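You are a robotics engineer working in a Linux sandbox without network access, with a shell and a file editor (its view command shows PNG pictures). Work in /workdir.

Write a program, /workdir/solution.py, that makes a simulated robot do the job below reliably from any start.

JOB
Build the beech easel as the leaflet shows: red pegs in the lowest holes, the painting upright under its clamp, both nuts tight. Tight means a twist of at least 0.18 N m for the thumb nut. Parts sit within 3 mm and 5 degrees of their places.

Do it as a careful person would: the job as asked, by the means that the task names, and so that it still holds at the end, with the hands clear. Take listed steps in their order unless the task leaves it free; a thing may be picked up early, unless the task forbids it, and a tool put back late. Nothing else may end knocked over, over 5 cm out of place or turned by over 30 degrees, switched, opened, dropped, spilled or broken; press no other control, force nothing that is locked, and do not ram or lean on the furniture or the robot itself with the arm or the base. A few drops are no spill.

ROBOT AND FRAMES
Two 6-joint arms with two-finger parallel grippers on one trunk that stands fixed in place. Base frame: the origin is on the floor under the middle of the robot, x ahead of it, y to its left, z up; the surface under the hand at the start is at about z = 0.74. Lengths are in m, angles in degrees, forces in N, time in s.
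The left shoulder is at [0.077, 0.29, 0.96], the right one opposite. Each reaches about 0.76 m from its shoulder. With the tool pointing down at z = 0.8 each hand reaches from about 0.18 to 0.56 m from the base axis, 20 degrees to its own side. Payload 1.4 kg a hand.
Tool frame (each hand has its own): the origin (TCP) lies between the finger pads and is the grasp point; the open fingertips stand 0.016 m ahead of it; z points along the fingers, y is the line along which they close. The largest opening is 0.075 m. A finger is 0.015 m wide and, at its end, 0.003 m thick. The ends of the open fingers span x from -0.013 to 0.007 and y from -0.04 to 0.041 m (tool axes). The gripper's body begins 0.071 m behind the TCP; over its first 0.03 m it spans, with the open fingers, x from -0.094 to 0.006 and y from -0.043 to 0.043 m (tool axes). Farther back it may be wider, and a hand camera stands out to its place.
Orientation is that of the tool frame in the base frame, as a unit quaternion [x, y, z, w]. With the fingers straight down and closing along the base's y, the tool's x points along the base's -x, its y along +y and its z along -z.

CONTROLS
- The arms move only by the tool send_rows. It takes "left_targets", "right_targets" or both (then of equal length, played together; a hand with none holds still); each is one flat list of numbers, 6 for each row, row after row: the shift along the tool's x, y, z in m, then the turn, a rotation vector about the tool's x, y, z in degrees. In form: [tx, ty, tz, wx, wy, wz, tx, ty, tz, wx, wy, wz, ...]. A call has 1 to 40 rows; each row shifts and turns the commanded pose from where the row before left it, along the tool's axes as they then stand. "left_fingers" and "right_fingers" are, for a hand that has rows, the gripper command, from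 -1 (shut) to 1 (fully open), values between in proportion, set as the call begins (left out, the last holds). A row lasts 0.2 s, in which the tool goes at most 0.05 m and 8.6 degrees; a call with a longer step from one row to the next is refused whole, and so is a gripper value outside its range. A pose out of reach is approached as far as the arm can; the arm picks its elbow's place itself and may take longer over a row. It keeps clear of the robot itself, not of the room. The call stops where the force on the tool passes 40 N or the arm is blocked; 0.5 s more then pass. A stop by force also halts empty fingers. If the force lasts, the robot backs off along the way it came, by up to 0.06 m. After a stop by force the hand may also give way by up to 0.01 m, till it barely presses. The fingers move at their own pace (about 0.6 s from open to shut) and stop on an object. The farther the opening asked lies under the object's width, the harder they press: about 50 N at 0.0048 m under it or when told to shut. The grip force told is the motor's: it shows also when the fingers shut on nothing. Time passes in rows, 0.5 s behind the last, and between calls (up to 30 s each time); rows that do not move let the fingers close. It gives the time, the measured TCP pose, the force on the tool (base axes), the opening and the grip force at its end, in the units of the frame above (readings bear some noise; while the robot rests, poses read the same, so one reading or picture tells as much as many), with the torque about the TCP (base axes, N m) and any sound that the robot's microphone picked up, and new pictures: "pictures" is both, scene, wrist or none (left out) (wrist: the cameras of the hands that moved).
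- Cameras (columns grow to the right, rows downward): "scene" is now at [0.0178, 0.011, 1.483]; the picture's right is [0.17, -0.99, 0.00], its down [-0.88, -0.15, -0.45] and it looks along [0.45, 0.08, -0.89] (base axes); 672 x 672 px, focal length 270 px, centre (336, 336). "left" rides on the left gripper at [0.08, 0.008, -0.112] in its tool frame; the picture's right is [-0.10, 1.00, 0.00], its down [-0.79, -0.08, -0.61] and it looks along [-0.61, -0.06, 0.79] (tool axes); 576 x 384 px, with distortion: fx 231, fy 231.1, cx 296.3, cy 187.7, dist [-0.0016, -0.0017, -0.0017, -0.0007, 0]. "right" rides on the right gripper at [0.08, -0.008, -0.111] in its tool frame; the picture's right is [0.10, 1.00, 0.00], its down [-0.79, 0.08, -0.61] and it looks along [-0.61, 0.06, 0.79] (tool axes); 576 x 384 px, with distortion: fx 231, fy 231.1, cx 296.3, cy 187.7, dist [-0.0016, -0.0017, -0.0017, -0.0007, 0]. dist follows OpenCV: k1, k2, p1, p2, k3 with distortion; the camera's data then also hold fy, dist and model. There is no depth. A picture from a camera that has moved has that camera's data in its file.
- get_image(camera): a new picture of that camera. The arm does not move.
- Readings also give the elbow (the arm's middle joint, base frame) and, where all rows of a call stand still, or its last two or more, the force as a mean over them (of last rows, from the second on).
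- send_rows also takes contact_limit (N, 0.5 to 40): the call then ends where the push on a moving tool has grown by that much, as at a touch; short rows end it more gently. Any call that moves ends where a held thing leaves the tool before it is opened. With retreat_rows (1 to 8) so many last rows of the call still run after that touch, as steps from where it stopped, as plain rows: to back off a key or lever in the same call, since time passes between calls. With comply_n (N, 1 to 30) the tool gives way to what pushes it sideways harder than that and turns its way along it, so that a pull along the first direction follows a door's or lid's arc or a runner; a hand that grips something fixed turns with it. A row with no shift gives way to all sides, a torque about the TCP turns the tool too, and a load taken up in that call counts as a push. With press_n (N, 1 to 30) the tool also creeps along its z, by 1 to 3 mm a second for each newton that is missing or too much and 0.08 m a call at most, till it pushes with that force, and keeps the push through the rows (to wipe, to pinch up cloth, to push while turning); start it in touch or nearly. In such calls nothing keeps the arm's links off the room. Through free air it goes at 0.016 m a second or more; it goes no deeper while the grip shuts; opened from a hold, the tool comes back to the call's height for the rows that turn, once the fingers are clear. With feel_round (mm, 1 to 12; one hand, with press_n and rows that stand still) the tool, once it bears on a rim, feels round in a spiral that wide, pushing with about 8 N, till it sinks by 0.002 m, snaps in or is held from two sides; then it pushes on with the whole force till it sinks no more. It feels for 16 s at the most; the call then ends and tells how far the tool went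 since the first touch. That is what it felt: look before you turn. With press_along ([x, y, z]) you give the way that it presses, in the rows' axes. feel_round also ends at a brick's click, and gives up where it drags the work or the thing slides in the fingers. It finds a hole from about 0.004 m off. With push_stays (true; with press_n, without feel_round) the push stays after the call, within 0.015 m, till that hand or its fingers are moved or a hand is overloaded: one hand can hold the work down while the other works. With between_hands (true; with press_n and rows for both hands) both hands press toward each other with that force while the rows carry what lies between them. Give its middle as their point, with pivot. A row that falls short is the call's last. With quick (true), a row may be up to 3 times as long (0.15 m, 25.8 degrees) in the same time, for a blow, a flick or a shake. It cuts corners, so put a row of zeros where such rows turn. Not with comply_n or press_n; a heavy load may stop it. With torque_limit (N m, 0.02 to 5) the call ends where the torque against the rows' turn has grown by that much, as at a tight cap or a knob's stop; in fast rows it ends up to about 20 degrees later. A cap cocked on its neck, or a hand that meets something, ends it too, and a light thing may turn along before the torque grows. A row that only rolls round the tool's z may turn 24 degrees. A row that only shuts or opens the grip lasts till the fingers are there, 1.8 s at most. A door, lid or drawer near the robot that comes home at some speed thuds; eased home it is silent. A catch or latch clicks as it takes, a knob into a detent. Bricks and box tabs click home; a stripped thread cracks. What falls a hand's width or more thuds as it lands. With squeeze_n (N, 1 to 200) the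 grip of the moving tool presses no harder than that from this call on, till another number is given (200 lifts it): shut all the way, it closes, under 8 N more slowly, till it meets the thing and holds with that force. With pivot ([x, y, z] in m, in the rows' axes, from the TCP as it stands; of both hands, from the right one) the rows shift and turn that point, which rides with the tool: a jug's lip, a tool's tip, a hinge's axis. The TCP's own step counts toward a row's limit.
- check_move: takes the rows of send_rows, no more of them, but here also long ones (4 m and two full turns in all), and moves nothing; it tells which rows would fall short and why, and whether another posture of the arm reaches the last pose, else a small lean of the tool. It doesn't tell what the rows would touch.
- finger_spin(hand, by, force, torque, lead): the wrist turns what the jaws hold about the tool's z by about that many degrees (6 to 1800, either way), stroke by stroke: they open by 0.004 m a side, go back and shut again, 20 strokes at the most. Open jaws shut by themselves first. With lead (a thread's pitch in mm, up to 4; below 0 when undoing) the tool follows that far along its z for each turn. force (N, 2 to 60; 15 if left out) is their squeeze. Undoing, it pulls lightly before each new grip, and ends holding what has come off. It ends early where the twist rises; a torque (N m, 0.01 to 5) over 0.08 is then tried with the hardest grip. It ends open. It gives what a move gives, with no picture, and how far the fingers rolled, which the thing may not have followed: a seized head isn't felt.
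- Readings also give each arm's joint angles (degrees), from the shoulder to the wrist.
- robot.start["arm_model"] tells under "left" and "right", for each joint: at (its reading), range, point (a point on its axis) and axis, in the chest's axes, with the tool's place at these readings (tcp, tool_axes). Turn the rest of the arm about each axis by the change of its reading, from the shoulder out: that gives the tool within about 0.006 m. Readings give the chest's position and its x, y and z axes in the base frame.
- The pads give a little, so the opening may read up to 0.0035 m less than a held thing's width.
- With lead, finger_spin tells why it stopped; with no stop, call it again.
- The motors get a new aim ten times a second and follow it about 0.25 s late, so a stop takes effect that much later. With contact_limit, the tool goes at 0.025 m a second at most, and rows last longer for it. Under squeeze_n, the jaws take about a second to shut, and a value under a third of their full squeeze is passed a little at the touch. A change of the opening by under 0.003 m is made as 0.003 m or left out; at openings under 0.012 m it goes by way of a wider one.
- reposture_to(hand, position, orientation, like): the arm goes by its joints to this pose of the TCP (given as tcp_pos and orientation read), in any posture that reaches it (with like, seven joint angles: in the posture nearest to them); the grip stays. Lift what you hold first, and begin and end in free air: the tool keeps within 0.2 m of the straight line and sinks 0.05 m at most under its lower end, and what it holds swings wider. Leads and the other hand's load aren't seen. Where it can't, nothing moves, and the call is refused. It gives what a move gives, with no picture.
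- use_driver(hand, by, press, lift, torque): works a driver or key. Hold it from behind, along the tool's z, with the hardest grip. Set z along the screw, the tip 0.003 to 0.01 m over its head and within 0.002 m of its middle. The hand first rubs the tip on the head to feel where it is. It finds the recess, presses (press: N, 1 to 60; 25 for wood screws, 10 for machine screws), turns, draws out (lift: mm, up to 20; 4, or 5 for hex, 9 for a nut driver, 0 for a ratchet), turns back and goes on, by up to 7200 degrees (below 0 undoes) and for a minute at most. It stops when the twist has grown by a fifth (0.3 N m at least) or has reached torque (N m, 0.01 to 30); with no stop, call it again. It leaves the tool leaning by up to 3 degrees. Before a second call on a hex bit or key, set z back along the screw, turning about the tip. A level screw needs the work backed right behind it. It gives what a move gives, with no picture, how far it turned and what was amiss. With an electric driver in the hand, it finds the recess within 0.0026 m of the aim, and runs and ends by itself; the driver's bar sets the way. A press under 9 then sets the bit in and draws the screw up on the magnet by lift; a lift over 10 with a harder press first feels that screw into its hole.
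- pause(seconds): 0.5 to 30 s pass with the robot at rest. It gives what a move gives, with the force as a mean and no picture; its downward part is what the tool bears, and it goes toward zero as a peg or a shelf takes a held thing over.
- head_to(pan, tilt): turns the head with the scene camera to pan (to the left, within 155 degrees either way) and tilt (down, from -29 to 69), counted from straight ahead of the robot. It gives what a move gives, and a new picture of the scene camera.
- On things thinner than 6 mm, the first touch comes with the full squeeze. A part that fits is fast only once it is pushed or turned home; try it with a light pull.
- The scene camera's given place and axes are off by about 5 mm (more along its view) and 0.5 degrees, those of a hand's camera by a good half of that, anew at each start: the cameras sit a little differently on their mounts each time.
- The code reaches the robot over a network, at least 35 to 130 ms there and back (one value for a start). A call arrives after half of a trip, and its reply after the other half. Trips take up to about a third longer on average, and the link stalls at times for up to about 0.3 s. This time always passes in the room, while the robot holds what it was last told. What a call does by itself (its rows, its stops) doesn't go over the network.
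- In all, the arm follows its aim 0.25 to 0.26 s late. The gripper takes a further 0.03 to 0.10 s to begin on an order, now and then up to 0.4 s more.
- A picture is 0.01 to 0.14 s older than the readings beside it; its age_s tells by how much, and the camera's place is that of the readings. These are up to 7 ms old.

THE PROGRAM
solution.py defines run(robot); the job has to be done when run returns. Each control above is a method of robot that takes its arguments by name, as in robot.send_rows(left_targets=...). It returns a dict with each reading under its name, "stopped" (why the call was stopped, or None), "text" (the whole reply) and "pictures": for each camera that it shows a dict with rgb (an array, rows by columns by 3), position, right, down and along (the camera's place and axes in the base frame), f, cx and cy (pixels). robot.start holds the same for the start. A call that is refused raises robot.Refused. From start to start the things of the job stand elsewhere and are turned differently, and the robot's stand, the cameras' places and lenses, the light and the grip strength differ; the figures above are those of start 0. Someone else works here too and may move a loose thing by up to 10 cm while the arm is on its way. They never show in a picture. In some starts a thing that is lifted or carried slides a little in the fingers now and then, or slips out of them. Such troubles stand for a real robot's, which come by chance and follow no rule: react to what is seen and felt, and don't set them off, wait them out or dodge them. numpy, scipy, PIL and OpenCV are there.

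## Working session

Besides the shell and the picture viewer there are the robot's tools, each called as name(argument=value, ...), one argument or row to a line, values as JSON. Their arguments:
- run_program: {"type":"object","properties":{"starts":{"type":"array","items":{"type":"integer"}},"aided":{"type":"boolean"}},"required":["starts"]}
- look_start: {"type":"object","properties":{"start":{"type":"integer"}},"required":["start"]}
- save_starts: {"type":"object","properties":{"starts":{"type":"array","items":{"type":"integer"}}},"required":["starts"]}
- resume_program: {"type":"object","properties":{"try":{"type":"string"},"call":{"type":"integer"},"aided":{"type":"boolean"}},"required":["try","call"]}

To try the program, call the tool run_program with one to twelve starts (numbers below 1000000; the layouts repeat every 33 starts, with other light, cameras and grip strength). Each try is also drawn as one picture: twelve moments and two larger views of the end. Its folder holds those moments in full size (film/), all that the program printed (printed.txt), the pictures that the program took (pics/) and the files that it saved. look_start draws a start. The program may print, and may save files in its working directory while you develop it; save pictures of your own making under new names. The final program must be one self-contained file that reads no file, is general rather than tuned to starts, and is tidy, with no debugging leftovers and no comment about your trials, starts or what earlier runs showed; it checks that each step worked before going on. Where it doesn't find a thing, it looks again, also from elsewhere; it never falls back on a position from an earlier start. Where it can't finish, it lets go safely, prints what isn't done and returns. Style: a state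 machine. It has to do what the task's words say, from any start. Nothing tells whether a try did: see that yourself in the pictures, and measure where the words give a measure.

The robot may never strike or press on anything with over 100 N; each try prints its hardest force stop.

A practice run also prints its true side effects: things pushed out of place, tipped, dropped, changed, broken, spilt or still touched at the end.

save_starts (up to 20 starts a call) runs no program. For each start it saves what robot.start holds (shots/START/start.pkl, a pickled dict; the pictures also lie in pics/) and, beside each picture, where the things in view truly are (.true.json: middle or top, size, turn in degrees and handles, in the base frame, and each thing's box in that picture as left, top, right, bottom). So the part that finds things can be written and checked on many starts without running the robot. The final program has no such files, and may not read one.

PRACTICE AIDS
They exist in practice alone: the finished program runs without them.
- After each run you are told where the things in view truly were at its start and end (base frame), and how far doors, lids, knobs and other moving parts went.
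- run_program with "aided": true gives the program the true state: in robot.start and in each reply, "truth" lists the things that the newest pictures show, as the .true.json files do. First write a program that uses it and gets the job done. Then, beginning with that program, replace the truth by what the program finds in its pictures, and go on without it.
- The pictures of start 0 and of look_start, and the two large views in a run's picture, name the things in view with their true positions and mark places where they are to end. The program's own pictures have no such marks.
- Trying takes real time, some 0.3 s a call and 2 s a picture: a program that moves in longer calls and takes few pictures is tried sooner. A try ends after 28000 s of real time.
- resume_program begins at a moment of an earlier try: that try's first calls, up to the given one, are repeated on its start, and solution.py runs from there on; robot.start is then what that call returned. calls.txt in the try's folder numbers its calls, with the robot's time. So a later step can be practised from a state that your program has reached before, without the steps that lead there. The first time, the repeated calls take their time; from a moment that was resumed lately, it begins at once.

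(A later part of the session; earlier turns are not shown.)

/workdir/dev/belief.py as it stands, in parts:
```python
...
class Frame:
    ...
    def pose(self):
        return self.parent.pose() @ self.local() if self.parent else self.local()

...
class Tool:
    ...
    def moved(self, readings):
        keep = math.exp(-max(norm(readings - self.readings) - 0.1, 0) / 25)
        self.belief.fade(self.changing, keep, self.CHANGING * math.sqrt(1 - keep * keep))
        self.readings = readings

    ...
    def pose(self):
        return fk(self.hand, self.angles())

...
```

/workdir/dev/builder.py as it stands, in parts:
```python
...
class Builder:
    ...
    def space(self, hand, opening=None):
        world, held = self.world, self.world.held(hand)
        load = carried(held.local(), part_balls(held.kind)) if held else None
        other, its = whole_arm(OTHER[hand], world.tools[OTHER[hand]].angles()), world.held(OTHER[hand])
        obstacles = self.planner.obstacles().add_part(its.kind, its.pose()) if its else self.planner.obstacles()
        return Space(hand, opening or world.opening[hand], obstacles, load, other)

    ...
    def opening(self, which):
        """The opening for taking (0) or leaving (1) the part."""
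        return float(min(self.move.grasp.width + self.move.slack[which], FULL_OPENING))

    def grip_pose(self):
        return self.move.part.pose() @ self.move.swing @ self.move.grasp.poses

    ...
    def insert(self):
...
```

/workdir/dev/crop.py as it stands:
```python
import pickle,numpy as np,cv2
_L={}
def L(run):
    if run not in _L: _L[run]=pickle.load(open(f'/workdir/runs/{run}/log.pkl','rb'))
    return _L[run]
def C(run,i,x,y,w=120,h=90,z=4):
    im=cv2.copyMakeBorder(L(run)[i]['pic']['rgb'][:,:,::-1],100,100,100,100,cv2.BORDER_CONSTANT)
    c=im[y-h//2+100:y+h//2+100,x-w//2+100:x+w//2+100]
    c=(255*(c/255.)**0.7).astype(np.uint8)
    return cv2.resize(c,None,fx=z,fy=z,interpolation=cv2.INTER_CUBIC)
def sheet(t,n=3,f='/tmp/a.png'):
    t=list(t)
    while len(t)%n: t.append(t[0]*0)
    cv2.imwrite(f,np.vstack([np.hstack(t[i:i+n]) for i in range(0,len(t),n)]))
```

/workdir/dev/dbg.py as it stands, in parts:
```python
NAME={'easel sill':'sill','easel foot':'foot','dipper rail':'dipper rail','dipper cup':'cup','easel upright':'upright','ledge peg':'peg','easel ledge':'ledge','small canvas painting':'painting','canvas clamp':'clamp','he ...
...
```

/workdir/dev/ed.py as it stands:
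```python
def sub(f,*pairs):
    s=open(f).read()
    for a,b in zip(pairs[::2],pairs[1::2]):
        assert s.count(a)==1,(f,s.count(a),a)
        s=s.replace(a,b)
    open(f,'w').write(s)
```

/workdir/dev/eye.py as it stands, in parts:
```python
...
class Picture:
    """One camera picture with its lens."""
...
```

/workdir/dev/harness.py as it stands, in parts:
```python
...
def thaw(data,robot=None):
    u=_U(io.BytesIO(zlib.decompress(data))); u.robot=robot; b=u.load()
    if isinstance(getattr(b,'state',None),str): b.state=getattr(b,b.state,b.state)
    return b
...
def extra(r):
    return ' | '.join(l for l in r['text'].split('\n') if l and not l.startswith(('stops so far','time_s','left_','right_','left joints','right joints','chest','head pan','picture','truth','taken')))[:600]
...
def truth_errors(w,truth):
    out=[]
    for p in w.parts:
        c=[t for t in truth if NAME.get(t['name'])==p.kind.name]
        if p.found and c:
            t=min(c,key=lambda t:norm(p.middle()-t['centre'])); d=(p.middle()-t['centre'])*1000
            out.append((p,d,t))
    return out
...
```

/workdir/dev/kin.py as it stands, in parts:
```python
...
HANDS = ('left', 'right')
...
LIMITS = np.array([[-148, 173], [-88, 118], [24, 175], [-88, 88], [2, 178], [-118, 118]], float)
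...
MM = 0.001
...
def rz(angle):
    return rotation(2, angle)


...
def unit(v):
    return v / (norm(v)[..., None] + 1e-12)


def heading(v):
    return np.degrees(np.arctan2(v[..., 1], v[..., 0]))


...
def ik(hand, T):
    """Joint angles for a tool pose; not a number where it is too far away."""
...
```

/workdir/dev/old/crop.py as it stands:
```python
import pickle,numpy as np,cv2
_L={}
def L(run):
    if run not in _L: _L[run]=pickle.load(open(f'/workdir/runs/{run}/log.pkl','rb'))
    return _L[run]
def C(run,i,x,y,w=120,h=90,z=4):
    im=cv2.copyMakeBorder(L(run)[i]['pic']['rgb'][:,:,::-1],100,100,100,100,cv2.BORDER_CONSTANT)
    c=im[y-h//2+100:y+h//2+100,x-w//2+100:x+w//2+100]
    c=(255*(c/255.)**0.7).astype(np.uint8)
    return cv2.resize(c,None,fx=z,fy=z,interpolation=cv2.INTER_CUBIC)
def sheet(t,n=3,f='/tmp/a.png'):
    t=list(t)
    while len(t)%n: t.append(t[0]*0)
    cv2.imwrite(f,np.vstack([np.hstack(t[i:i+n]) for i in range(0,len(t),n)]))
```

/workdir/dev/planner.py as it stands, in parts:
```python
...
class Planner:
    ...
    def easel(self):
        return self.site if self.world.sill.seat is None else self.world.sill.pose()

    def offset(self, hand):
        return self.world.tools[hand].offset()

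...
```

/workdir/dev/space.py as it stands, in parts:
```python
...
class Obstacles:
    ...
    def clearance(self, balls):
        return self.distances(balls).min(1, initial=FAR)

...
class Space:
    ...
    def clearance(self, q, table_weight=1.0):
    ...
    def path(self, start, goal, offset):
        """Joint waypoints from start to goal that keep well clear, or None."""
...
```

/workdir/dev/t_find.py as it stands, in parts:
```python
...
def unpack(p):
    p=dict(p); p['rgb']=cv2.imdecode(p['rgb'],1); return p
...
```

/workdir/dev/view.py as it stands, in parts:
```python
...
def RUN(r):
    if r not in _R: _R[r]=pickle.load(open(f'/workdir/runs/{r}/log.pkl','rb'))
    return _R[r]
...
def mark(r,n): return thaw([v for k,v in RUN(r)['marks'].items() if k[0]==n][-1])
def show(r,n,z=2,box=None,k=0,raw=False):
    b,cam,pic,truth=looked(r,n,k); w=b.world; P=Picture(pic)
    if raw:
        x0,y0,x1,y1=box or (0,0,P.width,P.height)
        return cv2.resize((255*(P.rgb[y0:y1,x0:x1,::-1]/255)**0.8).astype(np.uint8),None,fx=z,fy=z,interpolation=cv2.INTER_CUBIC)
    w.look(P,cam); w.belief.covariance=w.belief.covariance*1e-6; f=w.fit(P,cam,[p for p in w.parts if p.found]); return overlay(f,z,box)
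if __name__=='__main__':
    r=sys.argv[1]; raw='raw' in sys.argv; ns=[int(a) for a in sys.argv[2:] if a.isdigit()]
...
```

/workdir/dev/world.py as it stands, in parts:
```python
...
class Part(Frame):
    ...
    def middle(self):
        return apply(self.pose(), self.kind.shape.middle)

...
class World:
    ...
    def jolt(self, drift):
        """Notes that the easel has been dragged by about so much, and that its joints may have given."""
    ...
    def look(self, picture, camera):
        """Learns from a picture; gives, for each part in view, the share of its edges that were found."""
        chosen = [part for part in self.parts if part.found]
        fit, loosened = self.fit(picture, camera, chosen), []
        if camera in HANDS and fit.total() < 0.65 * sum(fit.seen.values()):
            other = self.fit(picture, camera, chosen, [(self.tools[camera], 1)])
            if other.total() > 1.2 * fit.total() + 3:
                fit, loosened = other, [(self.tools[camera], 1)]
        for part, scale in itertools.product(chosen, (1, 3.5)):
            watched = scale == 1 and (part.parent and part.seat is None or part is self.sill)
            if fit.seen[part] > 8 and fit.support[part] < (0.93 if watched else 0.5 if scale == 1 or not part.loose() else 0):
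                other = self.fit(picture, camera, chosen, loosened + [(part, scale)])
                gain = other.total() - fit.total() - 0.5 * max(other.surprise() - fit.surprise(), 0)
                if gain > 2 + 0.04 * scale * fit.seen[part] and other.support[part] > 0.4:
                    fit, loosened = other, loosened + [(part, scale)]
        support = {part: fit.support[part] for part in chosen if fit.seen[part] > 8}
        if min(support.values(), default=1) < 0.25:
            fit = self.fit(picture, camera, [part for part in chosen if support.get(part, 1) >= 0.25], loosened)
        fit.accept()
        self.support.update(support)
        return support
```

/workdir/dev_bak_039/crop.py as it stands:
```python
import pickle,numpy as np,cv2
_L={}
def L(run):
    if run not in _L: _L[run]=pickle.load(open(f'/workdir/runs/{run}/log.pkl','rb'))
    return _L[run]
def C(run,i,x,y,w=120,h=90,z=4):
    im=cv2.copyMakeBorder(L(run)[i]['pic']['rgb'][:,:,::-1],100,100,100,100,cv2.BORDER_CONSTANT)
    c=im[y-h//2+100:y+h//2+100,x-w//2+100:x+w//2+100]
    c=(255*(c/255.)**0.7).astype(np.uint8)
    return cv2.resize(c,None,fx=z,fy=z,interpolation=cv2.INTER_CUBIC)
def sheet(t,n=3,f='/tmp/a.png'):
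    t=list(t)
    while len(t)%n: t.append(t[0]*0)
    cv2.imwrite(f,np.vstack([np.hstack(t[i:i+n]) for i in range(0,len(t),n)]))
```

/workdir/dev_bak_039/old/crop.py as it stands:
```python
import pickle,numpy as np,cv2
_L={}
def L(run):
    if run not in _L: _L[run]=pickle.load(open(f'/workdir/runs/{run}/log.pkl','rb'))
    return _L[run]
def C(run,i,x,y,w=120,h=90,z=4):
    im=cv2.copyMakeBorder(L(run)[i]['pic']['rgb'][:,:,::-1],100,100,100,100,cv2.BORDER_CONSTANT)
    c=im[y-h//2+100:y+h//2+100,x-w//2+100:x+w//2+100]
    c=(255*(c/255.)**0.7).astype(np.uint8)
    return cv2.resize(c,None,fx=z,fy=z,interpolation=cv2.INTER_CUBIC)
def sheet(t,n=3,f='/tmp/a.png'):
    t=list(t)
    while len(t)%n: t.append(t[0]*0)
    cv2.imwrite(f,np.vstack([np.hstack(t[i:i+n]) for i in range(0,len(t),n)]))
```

```bash
cd /workdir/dev; cat > replay.py <<'E'
"""replay.py RUN:FROM:TO ... : runs the looks of a stretch in which one part is held through the present vision."""
from view import *
def rel_err(w,p,truth):
    E={q:t for q,d,t in truth_errors(w,truth)}
    if p not in E or w.sill not in E: return None
    S=w.sill.pose(); d=(E[w.sill]['yaw']-heading(S[:3,0])+90)%180-90; d=np.sign(d)*max(abs(d)-0.5,0)
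    true=(np.array(E[p]['centre'])-E[w.sill]['centre'])@(S@rz(d))[:3,:3]
    return ((p.middle()-w.sill.middle())@S[:3,:3]-true)*1000
def replay(r,a,z,verbose=True):
    L=[l for l in RUN(r)['looks'] if a<=l[0]<=z]; b=thaw(L[0][2]); w=b.world; p=b.move.part; out=[]; before=None
    for n,cam,st,pic,truth in L:
        o=thaw(st).world
        for h in HANDS: w.tools[h].moved(o.tools[h].readings); w.opening[h]=o.opening[h]
        var=np.diag(o.belief.covariance)[o.sill.slots[0]]
        if before is not None and var>before+(1.5*MM)**2:
            w.jolt(o.sill.nominal[:3,3]-w.sill.nominal[:3,3])
        before=min(var,(1.2*MM)**2) if cam!='scene' else before
        s=w.look(Picture(unpack(pic)),cam); e=rel_err(w,p,truth)
        if e is not None:
            out.append(e)
            if verbose: print(n,cam[0],'%.2f'%s.get(p,-1),e.round(1),end=' | ')
    print('\n',r,a,p.kind.name,'rms',np.sqrt(np.mean(np.square(out),0)).round(1),'max',np.abs(out).max(0).round(1))
    return out
if __name__=='__main__':
    for a in sys.argv[1:]:
        r,f,t=a.split(':'); replay(r,int(f),int(t))
E
time python3 replay.py 039_start5:545:608 039_start5:530:531 032_start0:433:446
```

```text
545 r 0.50 [10.5  4.   6.3] | 546 r 0.67 [12.3  2.6  1.7] | 548 l 0.40 [12.4  3.4  0.2] | 550 r 0.51 [12.3  3.3  0.4] | 551 l 0.46 [-1.9  1.5  0.8] | 554 r 0.47 [-1.4  0.9 -0.2] | 555 l 0.49 [-1.   0.9 -0.1] | 561 r 0.56 [-2.4  2.  -1.1] | 562 l 0.67 [-1.1  0.8  1. ] | 565 r 0.72 [ -5.1   0.4 -10.5] | 566 l 0.59 [ 0.  -0.6  0.6] | 571 r 0.78 [  0.3   1.8 -11.4] | 572 l 0.13 [  0.3   1.8 -11.4] | 575 r 0.44 [  0.3   1.  -11.6] | 576 l 0.20 [  0.5   2.1 -11.5] | 579 r 0.69 [  0.9   1.8 -11.9] | 580 l 0.57 [ 0.1 -0.   0.9] | 585 r 0.66 [ -1.    2.3 -15.1] | 586 l 0.54 [-5.3  3.7 -0.2] | 589 r 0.48 [-4.5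  2.8  1.1] | 590 l 0.55 [-4.6  3.2  1.8] | 593 r 0.75 [ -0.5   2.3 -13.5] | 594 l 0.61 [0.2 0.4 0.2] | 598 r 0.72 [-5.3  0.2 -9.8] | 599 l 0.25 [ -4.9   1.  -10.1] | 605 r 0.64 [ -5.    1.6 -10.3] | 606 l 0.48 [ -7.2   3.8 -12.5] | 607 r 0.69 [ -0.8   2.7 -13.1] | 608 l 0.45 [ -6.3   5.2 -14.2] | 
 039_start5 545 painting rms [5.4 2.4 8.5] max [12.4  5.2 15.1]
530 l 0.40 [5.5 0.7 2. ] | 531 l 0.38 [0.1 4.  2.2] | 
 039_start5 530 painting rms [3.9 2.9 2.1] max [5.5 4.  2.2]Traceback (most recent call last):
  File "/workdir/dev/replay.py", line 26, in <module>
    r,f,t=a.split(':'); replay(r,int(f),int(t))
                        ~~~~~~^^^^^^^^^^^^^^^^^
  File "/workdir/dev/replay.py", line 18, in replay
    s=w.look(Picture(unpack(pic)),cam); e=rel_err(w,p,truth)
  File "/workdir/dev/harness.py", line 119, in wlook
    s=_wl(self,picture,camera); LAST[:]=[s]; return s
  File "/workdir/dev/world.py", line 142, in look
    self.support.update(support)
    ^^^^^^^^^^^^
AttributeError: 'World' object has no attribute 'support'

real	0m41.674s
user	0m40.168s
sys	0m1.317s
```

```bash
cd /workdir/dev; cat > /tmp/p2.py <<'E'
import sys; sys.path.insert(0,'/workdir/dev')
from view import *
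R=RUN('039_start5')
for n,name,kw,r in R['log']:
    if n in(528,529,544,545,560): print(n,r['left_opening'],r['right_opening'],r['right_grasp_force'],[t for t in r.get('truth',[]) if NAME.get(t['name'])=='painting'])
ims=[]
for n,box in ((526,(230,0,380,112)),(565,(240,20,400,140)),(565,(240,140,400,260)),(579,(240,20,400,140))):
    ims.append(cv2.resize(show('039_start5',n,5,box),(800,600)))
sheet(ims,2)
E
python3 /tmp/p2.py
```

```text
528 0.0439 0.0694 0.0 [{'name': 'small canvas painting', 'centre': [0.341, 0.348, 0.79], 'size': [0.14, 0.016, 0.1], 'yaw': -8.0, 'tilt': 0, 'foot_top_z': [0.74, 0.84]}]
529 0.0125 0.0694 0.0 [{'name': 'small canvas painting', 'centre': [0.341, 0.348, 0.79], 'size': [0.14, 0.016, 0.1], 'yaw': -8.0, 'tilt': 0, 'foot_top_z': [0.74, 0.84]}]
544 0.032 0.0125 17.0 [{'name': 'small canvas painting', 'centre': [0.246, 0.195, 0.79], 'size': [0.14, 0.016, 0.1], 'yaw': 79.0, 'tilt': 0, 'foot_top_z': [0.74, 0.84]}]
545 0.032 0.0125 16.7 [{'name': 'small canvas painting', 'centre': [0.245, 0.192, 0.82], 'size': [0.14, 0.016, 0.1], 'yaw': 79.0, 'tilt': 1, 'foot_top_z': [0.769, 0.871]}]
560 0.032 0.0122 17.9 [{'name': 'small canvas painting', 'centre': [0.334, -0.129, 0.864], 'size': [0.14, 0.016, 0.1], 'yaw': 84.0, 'tilt': 1, 'foot_top_z': [0.813, 0.915]}]
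```

View /tmp/a.png

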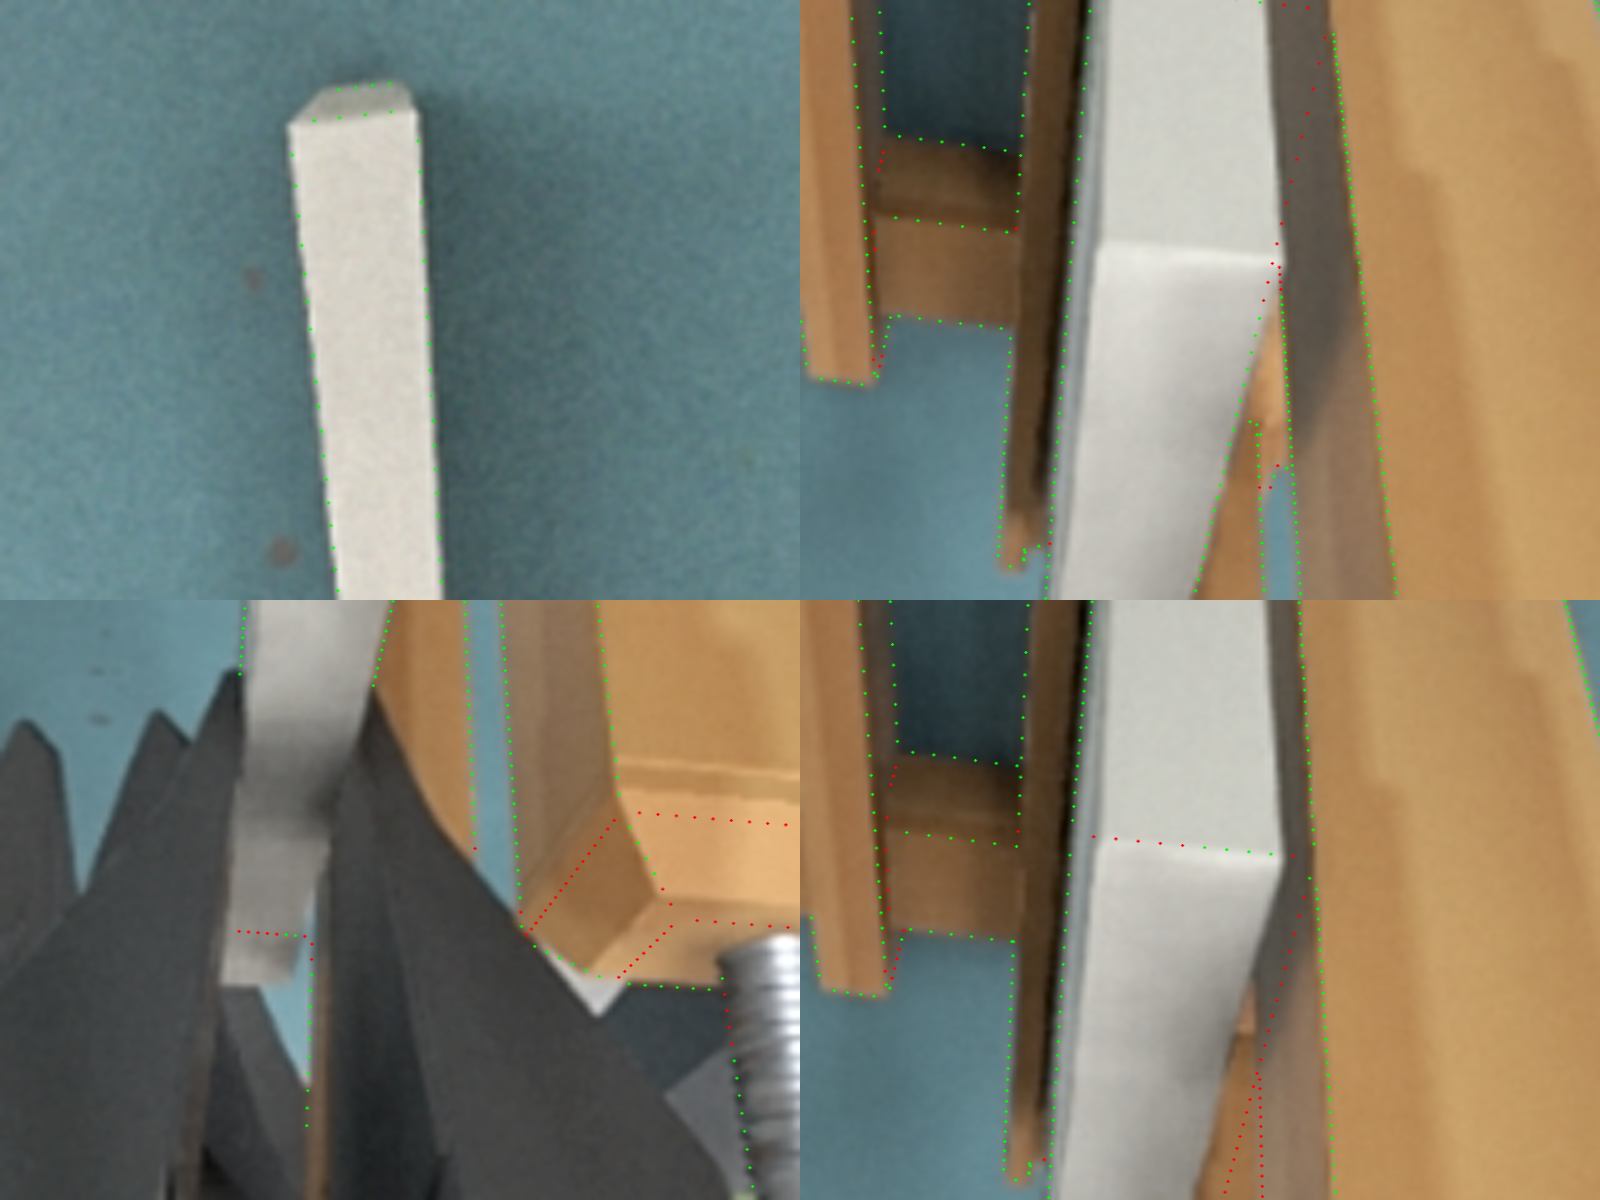

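```bash
cd /workdir/dev; sed -n 62,135p shapes.py; cat ed.py
```

```text
        a, b = np.array(a, float), np.array(b, float)
        axis = unit(b - a)
        u = np.roll(np.abs(axis), 1)
        v = np.cross(axis, u)
        ring = [radius * (u * math.cos(t) + v * math.sin(t)) for t in np.arange(20) * math.pi / 10]
        self.solid([end + r for end in (a, b) for r in ring], surface)
        self.circles += [((a, b)[k] * MM, u * radius * MM, v * radius * MM) for k in rims]
        if np.linalg.norm(b - a) > 1:
            self.rods.append((a * MM, b * MM, radius * MM))
        return self

    def disc(self, centre, normal, radius, surface='hole'):
        return self.rod(centre, np.add(centre, np.multiply(normal, 0.05)), radius, surface, rims=(1,))

    def edge(self, points):
        self.lines += list(zip(np.array(points[:-1]) * MM, np.array(points[1:]) * MM))
        return self

    def done(self):
        corners = np.vstack(self.corners)
        self.lo, self.hi = corners.min(0), corners.max(0)
        self.middle, self.radius = (self.lo + self.hi) / 2, np.linalg.norm(self.hi - self.lo) / 2
        self.planes = np.vstack([p for p, _ in self.solids])
        self.first_plane = np.cumsum([0] + [len(p) for p, _ in self.solids[:-1]])
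        self.solid_surface = np.array([s for _, s in self.solids])
        return self

    def outline(self, eye, spacing):
        """Points along the edges and along the rods' sides as seen from eye, with tangent and edge number."""
        lines = list(self.lines)
        for a, b, radius in self.rods:
            axis = unit(b - a)
            toward = eye - a - axis * ((eye - a) @ axis)
            cos = radius / (np.linalg.norm(toward) + 1e-9)
            if cos < 0.9:
                for s in (-1, 1):
                    r = radius * (unit(toward) * cos + s * np.cross(axis, unit(toward)) * math.sqrt(1 - cos * cos))
                    lines.append((a + r, b + r))
        points, tangents, edges = [], [], []
        for k, (a, b) in enumerate(lines):
            n = max(1, int(np.linalg.norm(b - a) / spacing))
            points.append(a + (b - a) * ((np.arange(n) + 1.0) / (n + 1))[:, None])
            tangents.append(np.tile(unit(b - a), (n, 1)))
            edges.append(np.full(n, k))
        for k, (centre, u, v) in enumerate(self.circles):
            n = max(8, int(9 * np.linalg.norm(u) / spacing))
            t = (np.arange(n) * 2 * math.pi / n)[:, None]
            points.append(centre + u * np.cos(t) + v * np.sin(t))
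            tangents.append(unit(v * np.cos(t) - u * np.sin(t)))
            edges.append(len(lines) + 4 * k + np.arange(n) * 4 // n)
        return np.vstack(points), np.vstack(tangents), np.concatenate(edges)

    def cast(self, eye, rays):
        """Where unit rays from eye first meet the shape: distance, normal, surface."""
        slope = rays @ self.planes[:, :3].T
        height = self.planes[:, :3] @ eye + self.planes[:, 3]
        t = -height / np.where(np.abs(slope) < 1e-9, 1e-9, slope)
        entering = np.where(slope < -1e-9, t, -np.inf)
        enter = np.maximum.reduceat(entering, self.first_plane, axis=1)
        leave = np.minimum.reduceat(np.where(slope < -1e-9, np.inf, t), self.first_plane, axis=1)
        enter[(enter > leave) | (enter < 0)] = np.inf
        nearest = enter.argmin(1)
        distance = enter[np.arange(len(rays)), nearest]
        plane = (entering == distance[:, None]).argmax(1)
        return distance, self.planes[plane, :3], self.solid_surface[nearest]


def rectangle(x, y, z):
    return [(i * x, j * y, z) for i in (-1, 1) for j in (-1, 1)]


def corners(box):
    return list(itertools.product(box[0:2], box[2:4], box[4:6]))

def sub(f,*pairs):
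    s=open(f).read()
    for a,b in zip(pairs[::2],pairs[1::2]):
        assert s.count(a)==1,(f,s.count(a),a)
        s=s.replace(a,b)
    open(f,'w').write(s)
```

```bash
cd /workdir/dev; python3 - <<'E'
from ed import sub
sub('shapes.py','''        lines = list(self.lines)
''','''        lines = [(a, b) for a, b in self.lines if not self.glancing(eye, a, b)]
''','''    def outline(self, eye, spacing):''','''    def glancing(self, eye, a, b):
        """Whether an edge borders on a pale face seen edge-on, so that it cannot be told from the edge behind it."""
        return self.surface == 'canvas' and a[1] == b[1] and abs(unit(eye - (a + b) / 2)[1]) < 0.06

    def outline(self, eye, spacing):''')
sub('replay.py',"w=b.world; p=b.move.part;","w=b.world; w.__dict__.setdefault('support',{}); p=b.move.part;")
E
time python3 replay.py 039_start5:545:608 039_start5:530:531 032_start0:433:446
```

```text
545 r 0.63 [-0.1  0.2 -0.1] | 546 r 0.81 [ 0.1 -3.2  0.1] | 548 l 0.42 [0.5 0.2 0.7] | 550 r 0.69 [ 0.7 -1.9  0.5] | 551 l 0.45 [-0.6  0.5  0.9] | 554 r 0.53 [ 1.2 -0.8 -0.9] | 555 l 0.51 [0.2 0.2 0.4] | 561 r 0.50 [-1.  -0.6 -1.8] | 562 l 0.67 [ 1.7 -1.3  0.4] | 565 r 0.55 [-3.5  0.5 -3.7] | 566 l 0.50 [ 0.4 -0.3  0.3] | 571 r 0.57 [2.5 0.9 0.6] | 572 l 0.51 [-0.5  0.7  1. ] | 575 r 0.65 [1.3 0.1 1.4] | 576 l 0.61 [ 0.3 -0.5  1.1] | 579 r 0.47 [ 4.4 -0.2  1.3] | 580 l 0.49 [0.2 0.1 0.6] | 585 r 0.64 [ 3.  -0.5  0.9] | 586 l 0.50 [0.1 0.  0.3] | 589 r 0.47 [4.3 0.4 0.7] | 590 l 0.51 [-0.6  0.3  0.7] | 593 r 0.68 [ 0.1  0.3 -1.7] | 594 l 0.55 [0.2 0.6 0. ] | 598 r 0.62 [ 1.6 -1.8 -0. ] | 599 l 0.59 [ 0.2 -1.   1.7] | 605 r 0.65 [ 2.7 -1.3  0.2] | 606 l 0.51 [-0.  -0.7  1. ] | 607 r 0.41 [-0.1 -0.7  0.6] | 608 l 0.46 [ 0.4 -0.4  0.7] | 
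 039_start5 545 painting rms [1.7 1.  1.1] max [4.4 3.2 3.7]
530 l 0.88 [4.9 1.1 1.3] | 531 l 0.85 [0.1 3.8 2.2] | 
 039_start5 530 painting rms [3.5 2.8 1.8] max [4.9 3.8 2.2]
433 l 0.60 [-7.6  1.1  4.1] | 435 l 0.80 [11.8 -4.2  8.7] | 436 r 0.27 [12.  -2.4  9. ] | 438 l 0.71 [13.6 -3.6  9.6] | 439 r 0.42 [14.7 -2.9  5.8] | 443 l 0.68 [17.  -3.5  4.9] | 444 r 0.71 [14.3 -1.3  1.8] | 445 l 0.54 [ 5.3 -2.5  4. ] | 446 r 0.81 [ 6.6 -1.7  3.2] | 
 032_start0 433 painting rms [12.1  2.8  6.3] max [17.   4.2  9.6]
real	0m49.516s
user	0m47.167s
sys	0m1.801s
```

```bash
cd /workdir/dev; sed -n 184,212p ../runs/032_start0/printed.txt | cut -c1-140; cat > /tmp/p3.py <<'E'
import sys; sys.path.insert(0,'/workdir/dev')
from view import *
World.support={}
for n,name,kw,r in RUN('032_start0')['log']:
    if n in(429,432,433,435): print(n,[t for t in r.get('truth',[]) if NAME.get(t['name'])=='painting'])
sheet([show(r,n,1.4) for r,n in (('032_start0',433),('032_start0',435),('032_start0',436),('039_start5',530))],2)
E
python3 /tmp/p3.py
```

```text
#427 1120s approach painting left seat 0
  look#428 pain:0.83 err [-13.6  -6.   -0.6] sill [ 5. -0.  1.]
  look#429 pain:0.68 err [-13.9  -6.   -0.6] sill [ 5. -0.  1.]
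#429 1127s take painting left seat 0
  settle 1.3 0.9 [-0.2  0.2  0.8 -0.2  0.3 -0.1]
  look#433 pain:0.54 err [ 13.3  -2.  -12.6] sill [ 5. -0.  1.]
#433 1134s offer painting left seat 0
  look#435 pain:0.74 err [-17.   -0.6  -7.6] sill [ 6. -0.  1.]
#435 1146s look_on painting left seat 0
  eye2#436 pain:0.54 err [-1.5 -1.9 -2.4] sill [ 5. -0.  1.]
#436 1156s align painting left seat 0
  look#438 pain:0.51 err [-3.1 -1.3 -1. ] sill [ 6. -0.  1.]
  #439 taken
  eye2#439 pain:0.60 err [ 2.3 -1.3 -2.2] sill [ 6. -0.  0.]
#439 1162s insert painting left seat 0
   #441 r0 -0 -0 9.5 / 0 0 0  at 0.4 1 9.3 / 0.2 -0.1 -0.1  F -1 0 -1
   #442 r0 -0 -0 0 / 0 0 0  at 0.2 0.7 -1.3 / -0.1 0.1 0.2  F 0 0 -1
  look#443 pain:0.62 err [-4.2  0.2 -6.3] sill [6. 0. 0.]
  #444 taken
  eye2#444 pain:0.39 err [-5.7 -0.1 -8.2] sill [ 6. -1.  0.]
   #444 r0 SEEN h=-0.6  at -12.6 2.4 -5.8 / 0.1 5.4 1.7  F -1 -0 -1
#444 1170s slide painting left seat 0
#444 1170s seat painting left seat 0
  look#445 pain:0.68 err [ 1.4  0.7 -6.6] sill [ 6. -0.  1.]
  #446 taken
  eye2#446 pain:0.55 err [ 4.8  0.4 -8.4] sill [ 6. -0.  1.]
   #446 r0 SEEN h=0.5  at 5.9 0.5 -0.6 / -0.2 -1.2 -0.8  F -0 0 0
#446 1174s release painting left seat 0
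  look#448 pain:0.72 err [-2.  -0.1  0.7] sill [ 6. -0.  1.]
429 [{'name': 'small canvas painting', 'centre': [0.481, 0.384, 0.79], 'size': [0.14, 0.016, 0.1], 'yaw': -79.0, 'tilt': 0, 'foot_top_z': [0.74, 0.84]}]
432 [{'name': 'small canvas painting', 'centre': [0.481, 0.384, 0.79], 'size': [0.14, 0.016, 0.1], 'yaw': -79.0, 'tilt': 0, 'foot_top_z': [0.74, 0.84]}]
433 [{'name': 'small canvas painting', 'centre': [0.484, 0.385, 0.828], 'size': [0.14, 0.016, 0.1], 'yaw': -79.0, 'tilt': 1, 'foot_top_z': [0.778, 0.878]}]
435 [{'name': 'small canvas painting', 'centre': [0.386, 0.184, 0.901], 'size': [0.14, 0.016, 0.1], 'yaw': 90.0, 'tilt': 4, 'foot_top_z': [0.847, 0.956]}]
```

View /tmp/a.png

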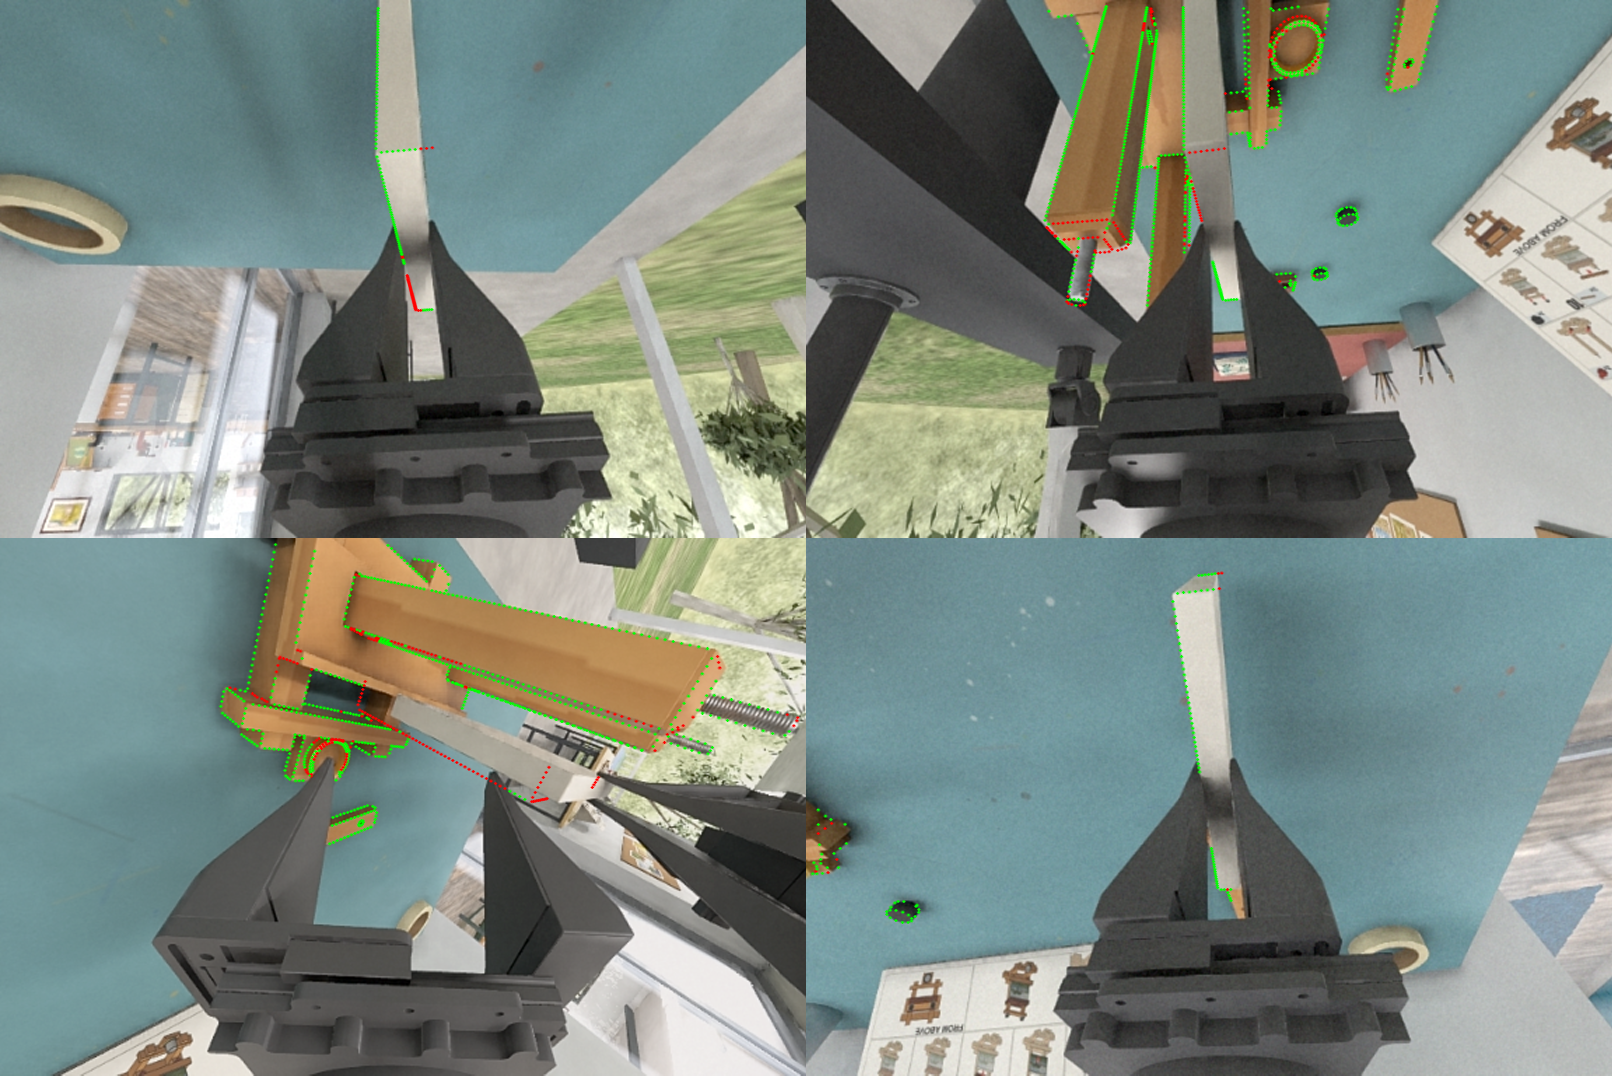

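```bash
cd /workdir/dev; python3 - <<'E'
from ed import sub
sub('world.py','''        for part, scale in itertools.product(chosen, (1, 3.5)):
''','''        edge_on = [part for part in chosen if part.kind.name == 'painting' and part.parent is self.cameras[camera].parent is not None]
        for part, scale in itertools.product([part for part in chosen if part not in edge_on], (1, 3.5)):
''')
E
python3 replay.py 039_start5:545:608 039_start5:530:531; sed -i 's/\[1\]) < 0.06/[1]) < 0.000/' shapes.py;  python3 replay.py 039_start5:545:608 039_start5:530:531; sed -i 's/\[1\]) < 0.000/[1]) < 0.06/' shapes.py
```

```text
545 r 0.63 [-0.1  0.2 -0.1] | 546 r 0.81 [ 0.1 -3.2  0.1] | 548 l 0.42 [0.5 0.2 0.7] | 550 r 0.69 [ 0.7 -1.9  0.5] | 551 l 0.45 [-0.6  0.5  0.9] | 554 r 0.44 [-0.4  0.7 -0.1] | 555 l 0.59 [ 0.4 -0.2  0.6] | 561 r 0.40 [0.4 0.1 0.8] | 562 l 0.65 [ 0.4 -0.   0.9] | 565 r 0.06 [ 0.1 -0.6  0.6] | 566 l 0.59 [ 0.2 -0.7  0.6] | 571 r 0.06 [-0.2  0.5  1.4] | 572 l 0.60 [-0.2  0.4  1.4] | 575 r 0.25 [-0.5 -0.4  1.1] | 576 l 0.63 [-0.4  0.7  1.2] | 579 r 0.13 [-0.   0.3  0.6] | 580 l 0.56 [0.1 0.3 0.6] | 585 r 0.10 [-0.2 -0.2  0.8] | 586 l 0.60 [-0.1 -0.2  0.7] | 589 r 0.03 [-0.1 -0.1  0.5] | 590 l 0.64 [-0.2 -0.2  0.6] | 593 r 0.39 [0.5 0.1 0.3] | 594 l 0.60 [0.5 0.2 0.3] | 598 r 0.07 [-0.3 -0.6  1. ] | 599 l 0.58 [-0.2 -0.6  1. ] | 605 r 0.05 [-0.4 -0.   0.8] | 606 l 0.56 [-0.1  0.3  0.7] | 607 r 0.11 [0.1 0.1 0.4] | 608 l 0.57 [0.2 0.3 0.4] | 
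 039_start5 545 painting rms [0.3 0.8 0.8] max [0.7 3.2 1.4]
530 l 0.88 [4.9 1.1 1.3] | 531 l 0.85 [0.1 3.8 2.2] | 
 039_start5 530 painting rms [3.5 2.8 1.8] max [4.9 3.8 2.2]
545 r 0.43 [2.7 4.2 1.4] | 546 r 0.42 [ 6.8  0.3 -2.3] | 548 l 0.46 [-1.1  1.3  0.7] | 550 r 0.22 [-0.6  1.4  1.9] | 551 l 0.39 [-0.8  1.   1.2] | 554 r 0.36 [-0.3  1.2  0.6] | 555 l 0.59 [-0.4  0.2  0.6] | 561 r 0.42 [0.2 0.1 0.5] | 562 l 0.67 [ 0.1 -0.1  0.6] | 565 r 0.17 [-0.3 -0.7  0.4] | 566 l 0.58 [-0.2 -0.7  0.5] | 571 r 0.17 [-0.6  0.4  1.3] | 572 l 0.60 [-0.6  0.4  1.3] | 575 r 0.28 [-0.4 -0.4  0.9] | 576 l 0.62 [-0.5  0.5  1. ] | 579 r 0.22 [-0.2  0.2  0.4] | 580 l 0.55 [-0.1  0.3  0.5] | 585 r 0.21 [-0.5 -0.3  0.6] | 586 l 0.58 [-0.3 -0.2  0.7] | 589 r 0.13 [-0.1 -0.1  0.3] | 590 l 0.65 [-0.3 -0.2  0.5] | 593 r 0.39 [0.3 0.1 0.2] | 594 l 0.59 [0.3 0.2 0.2] | 598 r 0.18 [-0.5 -0.6  0.9] | 599 l 0.57 [-0.4 -0.5  1. ] | 605 r 0.15 [-0.3  0.   0.6] | 606 l 0.56 [-0.3  0.3  0.6] | 607 r 0.23 [0.1 0.2 0.2] | 608 l 0.58 [0.  0.4 0.3] | 
 039_start5 545 painting rms [1.4 1.  0.9] max [6.8 4.2 2.3]
530 l 0.40 [5.5 0.7 2. ] | 531 l 0.38 [0.1 4.  2.2] | 
 039_start5 530 painting rms [3.9 2.9 2.1] max [5.5 4.  2.2]
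```

```bash
cd /workdir/dev; sed -n '/^#853 /,/^#880 /p' ../runs/039_start5/printed.txt | cut -c1-130 | head -40; sed -n 20,42p arms.py; sed -n '/^class Space/,$p' space.py
```

```text
#853 2144s approach nut right seat 1
  look#854 nut:0.83 err [ 0.9 -1.2 -0.6] sill [-0.  2.  1.]
  look#855 nut:0.81 err [ 0.9 -1.2 -0.6] sill [-0.  2.  1.]
#855 2153s take nut right seat 1
  settle 6.4 6.4 6.5 6.1 5.9 [-4.7 -0.1 -3.5  0.6 -0.3 -0.2]
#861 2164s approach nut right seat 1
  look#862 nut:0.86 err [ 1.  -2.1 -0.6] sill [-0.  2.  1.]
  look#863 nut:0.85 err [ 0.9 -1.6 -0.6] sill [-0.  2.  1.]
#863 2168s take nut right seat 1
  settle 4.3 6.3 4.7 5.6 5.5 [-4.7  0.2 -2.8  0.4  0.1 -0.2]
Trouble: the fingers do not get round the nut.
#869 2179s recover nut right seat 1
#871 2181s search 
  look#873 upri:0.29 
#873 2190s choose 
#873 2190s approach nut right seat 1
  look#874 nut:0.87 err [ 1.1 -1.1 -0.6] sill [-0.  2.  1.]
  look#875 nut:0.82 err [ 1.2 -1.3 -0.6] sill [-0.  2.  1.]
#875 2201s take nut right seat 1
  settle 0.3 [-0.1  0.1 -0.2  0.   0.2 -0.1]
  look#878 nut:0.82 err [ 2.5 -2.1 -1.3] sill [-0.  2.  1.]
#878 2206s offer nut right seat 1
  look#879 nut:0.75 err [ 1.9 -0.3  0.1] sill [-0.  2.  1.]
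#879 2213s look_on nut right seat 1
  eye2#881 nut:0.54 err [ 0.7 -1.3  0.5] sill [-0.  2.  1.]
#881 2225s align nut right seat 1
  look#883 nut:0.70 nut:0.40 err [ 1.6 -0.5  0.7] sill [-0.  2.  1.]
  eye2#884 nut:0.49 err [ 1.4 -0.7  1. ] sill [-0.  2.  1.]
#884 2228s insert nut right seat 1
   #885 r0 0 0 12.2 / 0 0 0  at 0.2 0.2 13 / 0.6 0.8 -2  F -0 1 0
  look#886 nut:0.72 err [ 0.8 -0.4  0.6] sill [-0.  2.  1.]
  eye2#887 nut:0.46 err [ 0.7 -0.5  0.8] sill [-0.  2.  1.]
   #887 r0 0 0 12.2 / 0 0 0  at -0.1 -0 13.2 / 0.5 0.9 -2  F -0 1 0
   #888 r0 0 0 4 / 0 0 0  at 1.2 -0.6 6.5 / 1.4 1.5 -1.9  F -1 0 1
  look#889 nut:0.66 err [0.9 0.9 0.4] sill [2. 2. 1.]
  eye2#890 nut:0.41 err [ 0.5 -0.7  0.4] sill [0. 2. 1.]
   #890 r0 SEEN h=6.9  at -0.3 -0.4 6.9 / 1.5 1.4 -2.5  F -0 -1 1
#890 2236s screw nut right seat 1
   turn #892 h=5.1 turned 148 late 0 T 0.04 F [-1.7, -3.2, 1.0]
#892 2243s regrip nut right seat 1
    ROW = np.array([0.046, 8.0])
    SAG = np.array([0.0, -0.13, -0.17, 0.0, 0.0, 0.0])
    SCATTER = np.array([0.11, 0.28, 0.24, 0.11, 0.08, 0.08])
    LEAST_STEP = np.array([0.18, 0.5, 0.4, 0.13, 0.11, 0.11])
    STIFFNESS = np.array([50.0, 60.0, 80.0, 20.0, 10.0, 10.0])

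    def __init__(self, robot, world):
        self.robot, self.world = robot, world
        self.aim = {hand: world.tools[hand].readings for hand in HANDS}
        self.learned = {hand: np.zeros((2, 6)) for hand in HANDS}

    def call(self, control, **arguments):
        try:
            reply = getattr(self.robot, control)(**arguments)
        except self.robot.Refused as refusal:
            raise Trouble(f'{control} was refused: {refusal}') from refusal
        self.world.read(reply)
        return reply

    def readings(self, hand):
        return self.world.tools[hand].readings

    def send(self, hand, aims, opening=None, pictures='none', **options):
class Space:
    """How much room one arm has, with a given grip and load, among obstacles and beside the other arm."""

    def __init__(self, hand, opening, obstacles, load=None, other=None):
        self.hand, self.obstacles, self.other = hand, obstacles, other
        self.balls = hand_balls(hand, opening)
        if load is not None:
            self.balls = np.vstack([self.balls, load])

    def bodies(self, q):
        frames = link_frames(self.hand, q)
        return carried(frames[-1], self.balls), arm_balls(frames)

    def clearance(self, q, table_weight=1.0):
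        if len(q) > 200:
            return np.concatenate([self.clearance(q[i:i + 200], table_weight) for i in range(0, len(q), 200)])
        hand, arm = self.bodies(q)
        room = [over_table(hand) * table_weight] + [o.clearance(balls) for o in (self.obstacles, ROBOT) for balls in (hand, arm)]
        coarse = np.concatenate([hand[:, ::4], hand[:, 2 * len(FINGER_BALLS):][:, :len(PALM_BALLS[self.hand])], arm], 1)
        room.append(self.apart(coarse[:, :-arm.shape[1]], np.array([[*SHOULDER[self.hand], 0.09]])))
        if self.other is not None:
            room.append(self.apart(coarse, self.other) - 0.015)
        return np.min(room, 0)

    @staticmethod
    def apart(balls, others):
        square = (np.square(balls[..., :3]).sum(-1)[..., None] + np.square(others[:, :3]).sum(-1)
                  - 2 * balls[..., :3] @ others[:, :3].T)
        return (np.sqrt(np.maximum(square, 0)) - balls[..., 3:] - others[:, 3]).min((1, 2))

    def path(self, start, goal, offset):
        """Joint waypoints from start to goal that keep well clear, or None."""
        ends = np.array([start, goal])
        room_at_ends = np.minimum(self.clearance(ends), 0.03) - 0.002
        weight = np.array([1.3, 1.3, 1.0, 0.7, 0.6, 0.4])
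        low, high = np.maximum(ends.min(0) - 45, LIMITS[:, 0] + offset + [0, 0, 8, 3, 14, 3]), \
            np.minimum(ends.max(0) + 45, LIMITS[:, 1] + offset - [0, 0, 3, 3, 14, 3])
        random = np.random.default_rng(0)

        def free_share(a, b, wanted):
            share = np.linspace(0, 1, int(norm((b - a) * weight) / 2.0) + 2)[1:]
            q = a + (b - a) * share[:, None]
            needed = (room_at_ends + 0.0012 * np.maximum(norm((q[:, None] - ends) * weight) - 3, 0)).min(1)
            blocked = np.nonzero(self.clearance(q) < np.minimum(needed, wanted))[0]
            return 1.0 if not len(blocked) else 0.0 if blocked[0] < 2 else share[blocked[0] - 2]

        def extend(tree, target, wanted):
            nearest = min(tree, key=lambda way: norm((way[-1] - target) * weight))
            share = free_share(nearest[-1], target, wanted)
            if share > 0:
                tree.append(nearest + [nearest[-1] + (target - nearest[-1]) * share])
            return share

        def shorten(way, wanted):
            for _ in range(30 if len(way) > 2 else 0):
                i, j = sorted(random.integers(0, len(way) - 1, 2))
                a, b = [way[k] + (way[k + 1] - way[k]) * random.uniform() for k in (i, j)]
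                if i < j and free_share(a, b, wanted) == 1:
                    way = way[:i + 1] + [a, b] + way[j + 1:]
            kept = [0]
            while kept[-1] < len(way) - 1:
                kept.append(next((j for j in range(len(way) - 1, kept[-1] + 1, -1)
                                  if free_share(way[kept[-1]], way[j], wanted) == 1), kept[-1] + 1))
            return [way[k] for k in kept]

        for wanted, tries in ((0.028, 150), (0.014, 400)):
            trees = [[start]], [[goal]]
            if free_share(start, goal, wanted) == 1:
                return [start, goal]
            for n in range(tries):
                one, two = trees[n % 2], trees[1 - n % 2]
                target = random.uniform(low, high)
                if n % 4 < 2:
                    target = np.clip(one[random.integers(len(one))][-1] + random.normal(0, 12, 6), low, high)
                if extend(one, target, wanted) > 0 and extend(two, one[-1][-1], wanted) == 1:
                    return shorten(trees[0][-1] + trees[1][-1][-2::-1], wanted)
        return None
```

```bash
cd /workdir/dev; cat > /tmp/n.py <<'E'
import sys; sys.path.insert(0,'/workdir/dev')
from view import *
for n,name,kw,r in RUN('039_start5')['log']:
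    if 855<=n<=861 or n==876: print(n,r['right_tcp_pos'],r['right_wrist_force'],r['right_joint angles'],r['right_elbow'],r['right_opening'],extra(r))
b=mark('039_start5',855); print(b.move.part.middle(), b.grip_pose().round(3), ik('right',b.grip_pose()), b.world.tools['right'].offset(), LIMITS.T)
print(b.space('right',0.055).clearance(ik('right',b.grip_pose()[None])), b.planner.easel()[:3,3], heading(b.planner.easel()[:3,0]))
E
python3 /tmp/n.py; python3 view.py 039_start5 855 863 raw
```

```text
855 [0.5113, -0.1138, 0.7824] [1.7, 0.0, -0.8] [22.1, 55.7, 0.0, 67.0, 44.3, 86.7, -9.2] [0.281, -0.2101, 1.109] 0.0556 
856 [0.5203, -0.1089, 0.759] [0.8, 0.6, -0.8] [22.3, 59.8, 0.0, 64.7, 41.8, 86.9, -9.1] [0.29, -0.2062, 1.093] 0.0556 
857 [0.5209, -0.1083, 0.7584] [5.0, 2.5, -0.7] [22.3, 59.8, 0.0, 65.1, 41.2, 86.8, -9.2] [0.2892, -0.2061, 1.0928] 0.0556 
858 [0.5205, -0.1082, 0.7584] [3.9, 1.7, -0.3] [22.2, 59.7, 0.0, 65.2, 41.2, 86.3, -9.2] [0.29, -0.206, 1.093] 0.0556 
859 [0.5213, -0.1078, 0.7584] [3.8, 1.8, -1.5] [22.4, 59.7, 0.0, 65.2, 41.0, 86.8, -9.1] [0.2889, -0.2061, 1.0931] 0.0556 
860 [0.5205, -0.1064, 0.7585] [3.7, 1.9, -1.3] [22.3, 59.7, 0.0, 65.2, 41.1, 86.0, -9.2] [0.2889, -0.2061, 1.0931] 0.0556 
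861 [0.5134, -0.1097, 0.7754] [-1.0, 0.1, -0.2] [22.3, 56.4, 0.0, 67.5, 42.3, 86.0, -9.2] [0.2819, -0.209, 1.1059] 0.0556 
876 [0.5251, -0.102, 0.762] [-3.1, -1.1, -0.2] [22.9, 60.2, 0.0, 63.4, 41.6, 90.9, 5.7] [0.2901, -0.2031, 1.0909] 0.0556 
[ 0.527 -0.098  0.75 ] [[-0.837 -0.5    0.221  0.525]
 [-0.483  0.866  0.13  -0.1  ]
 [-0.257  0.002 -0.967  0.763]
 [ 0.     0.     0.     1.   ]] [23.272 60.34  62.867 42.034 88.159 -6.473] [ 0.594  0.161 -0.068 -0.235  1.339  2.656] [[-148.  -88.   24.  -88.    2. -118.]
 [ 173.  118.  175.   88.  178.  118.]]
[0.006] [ 0.274 -0.124  0.741] 85.41588753922923
```

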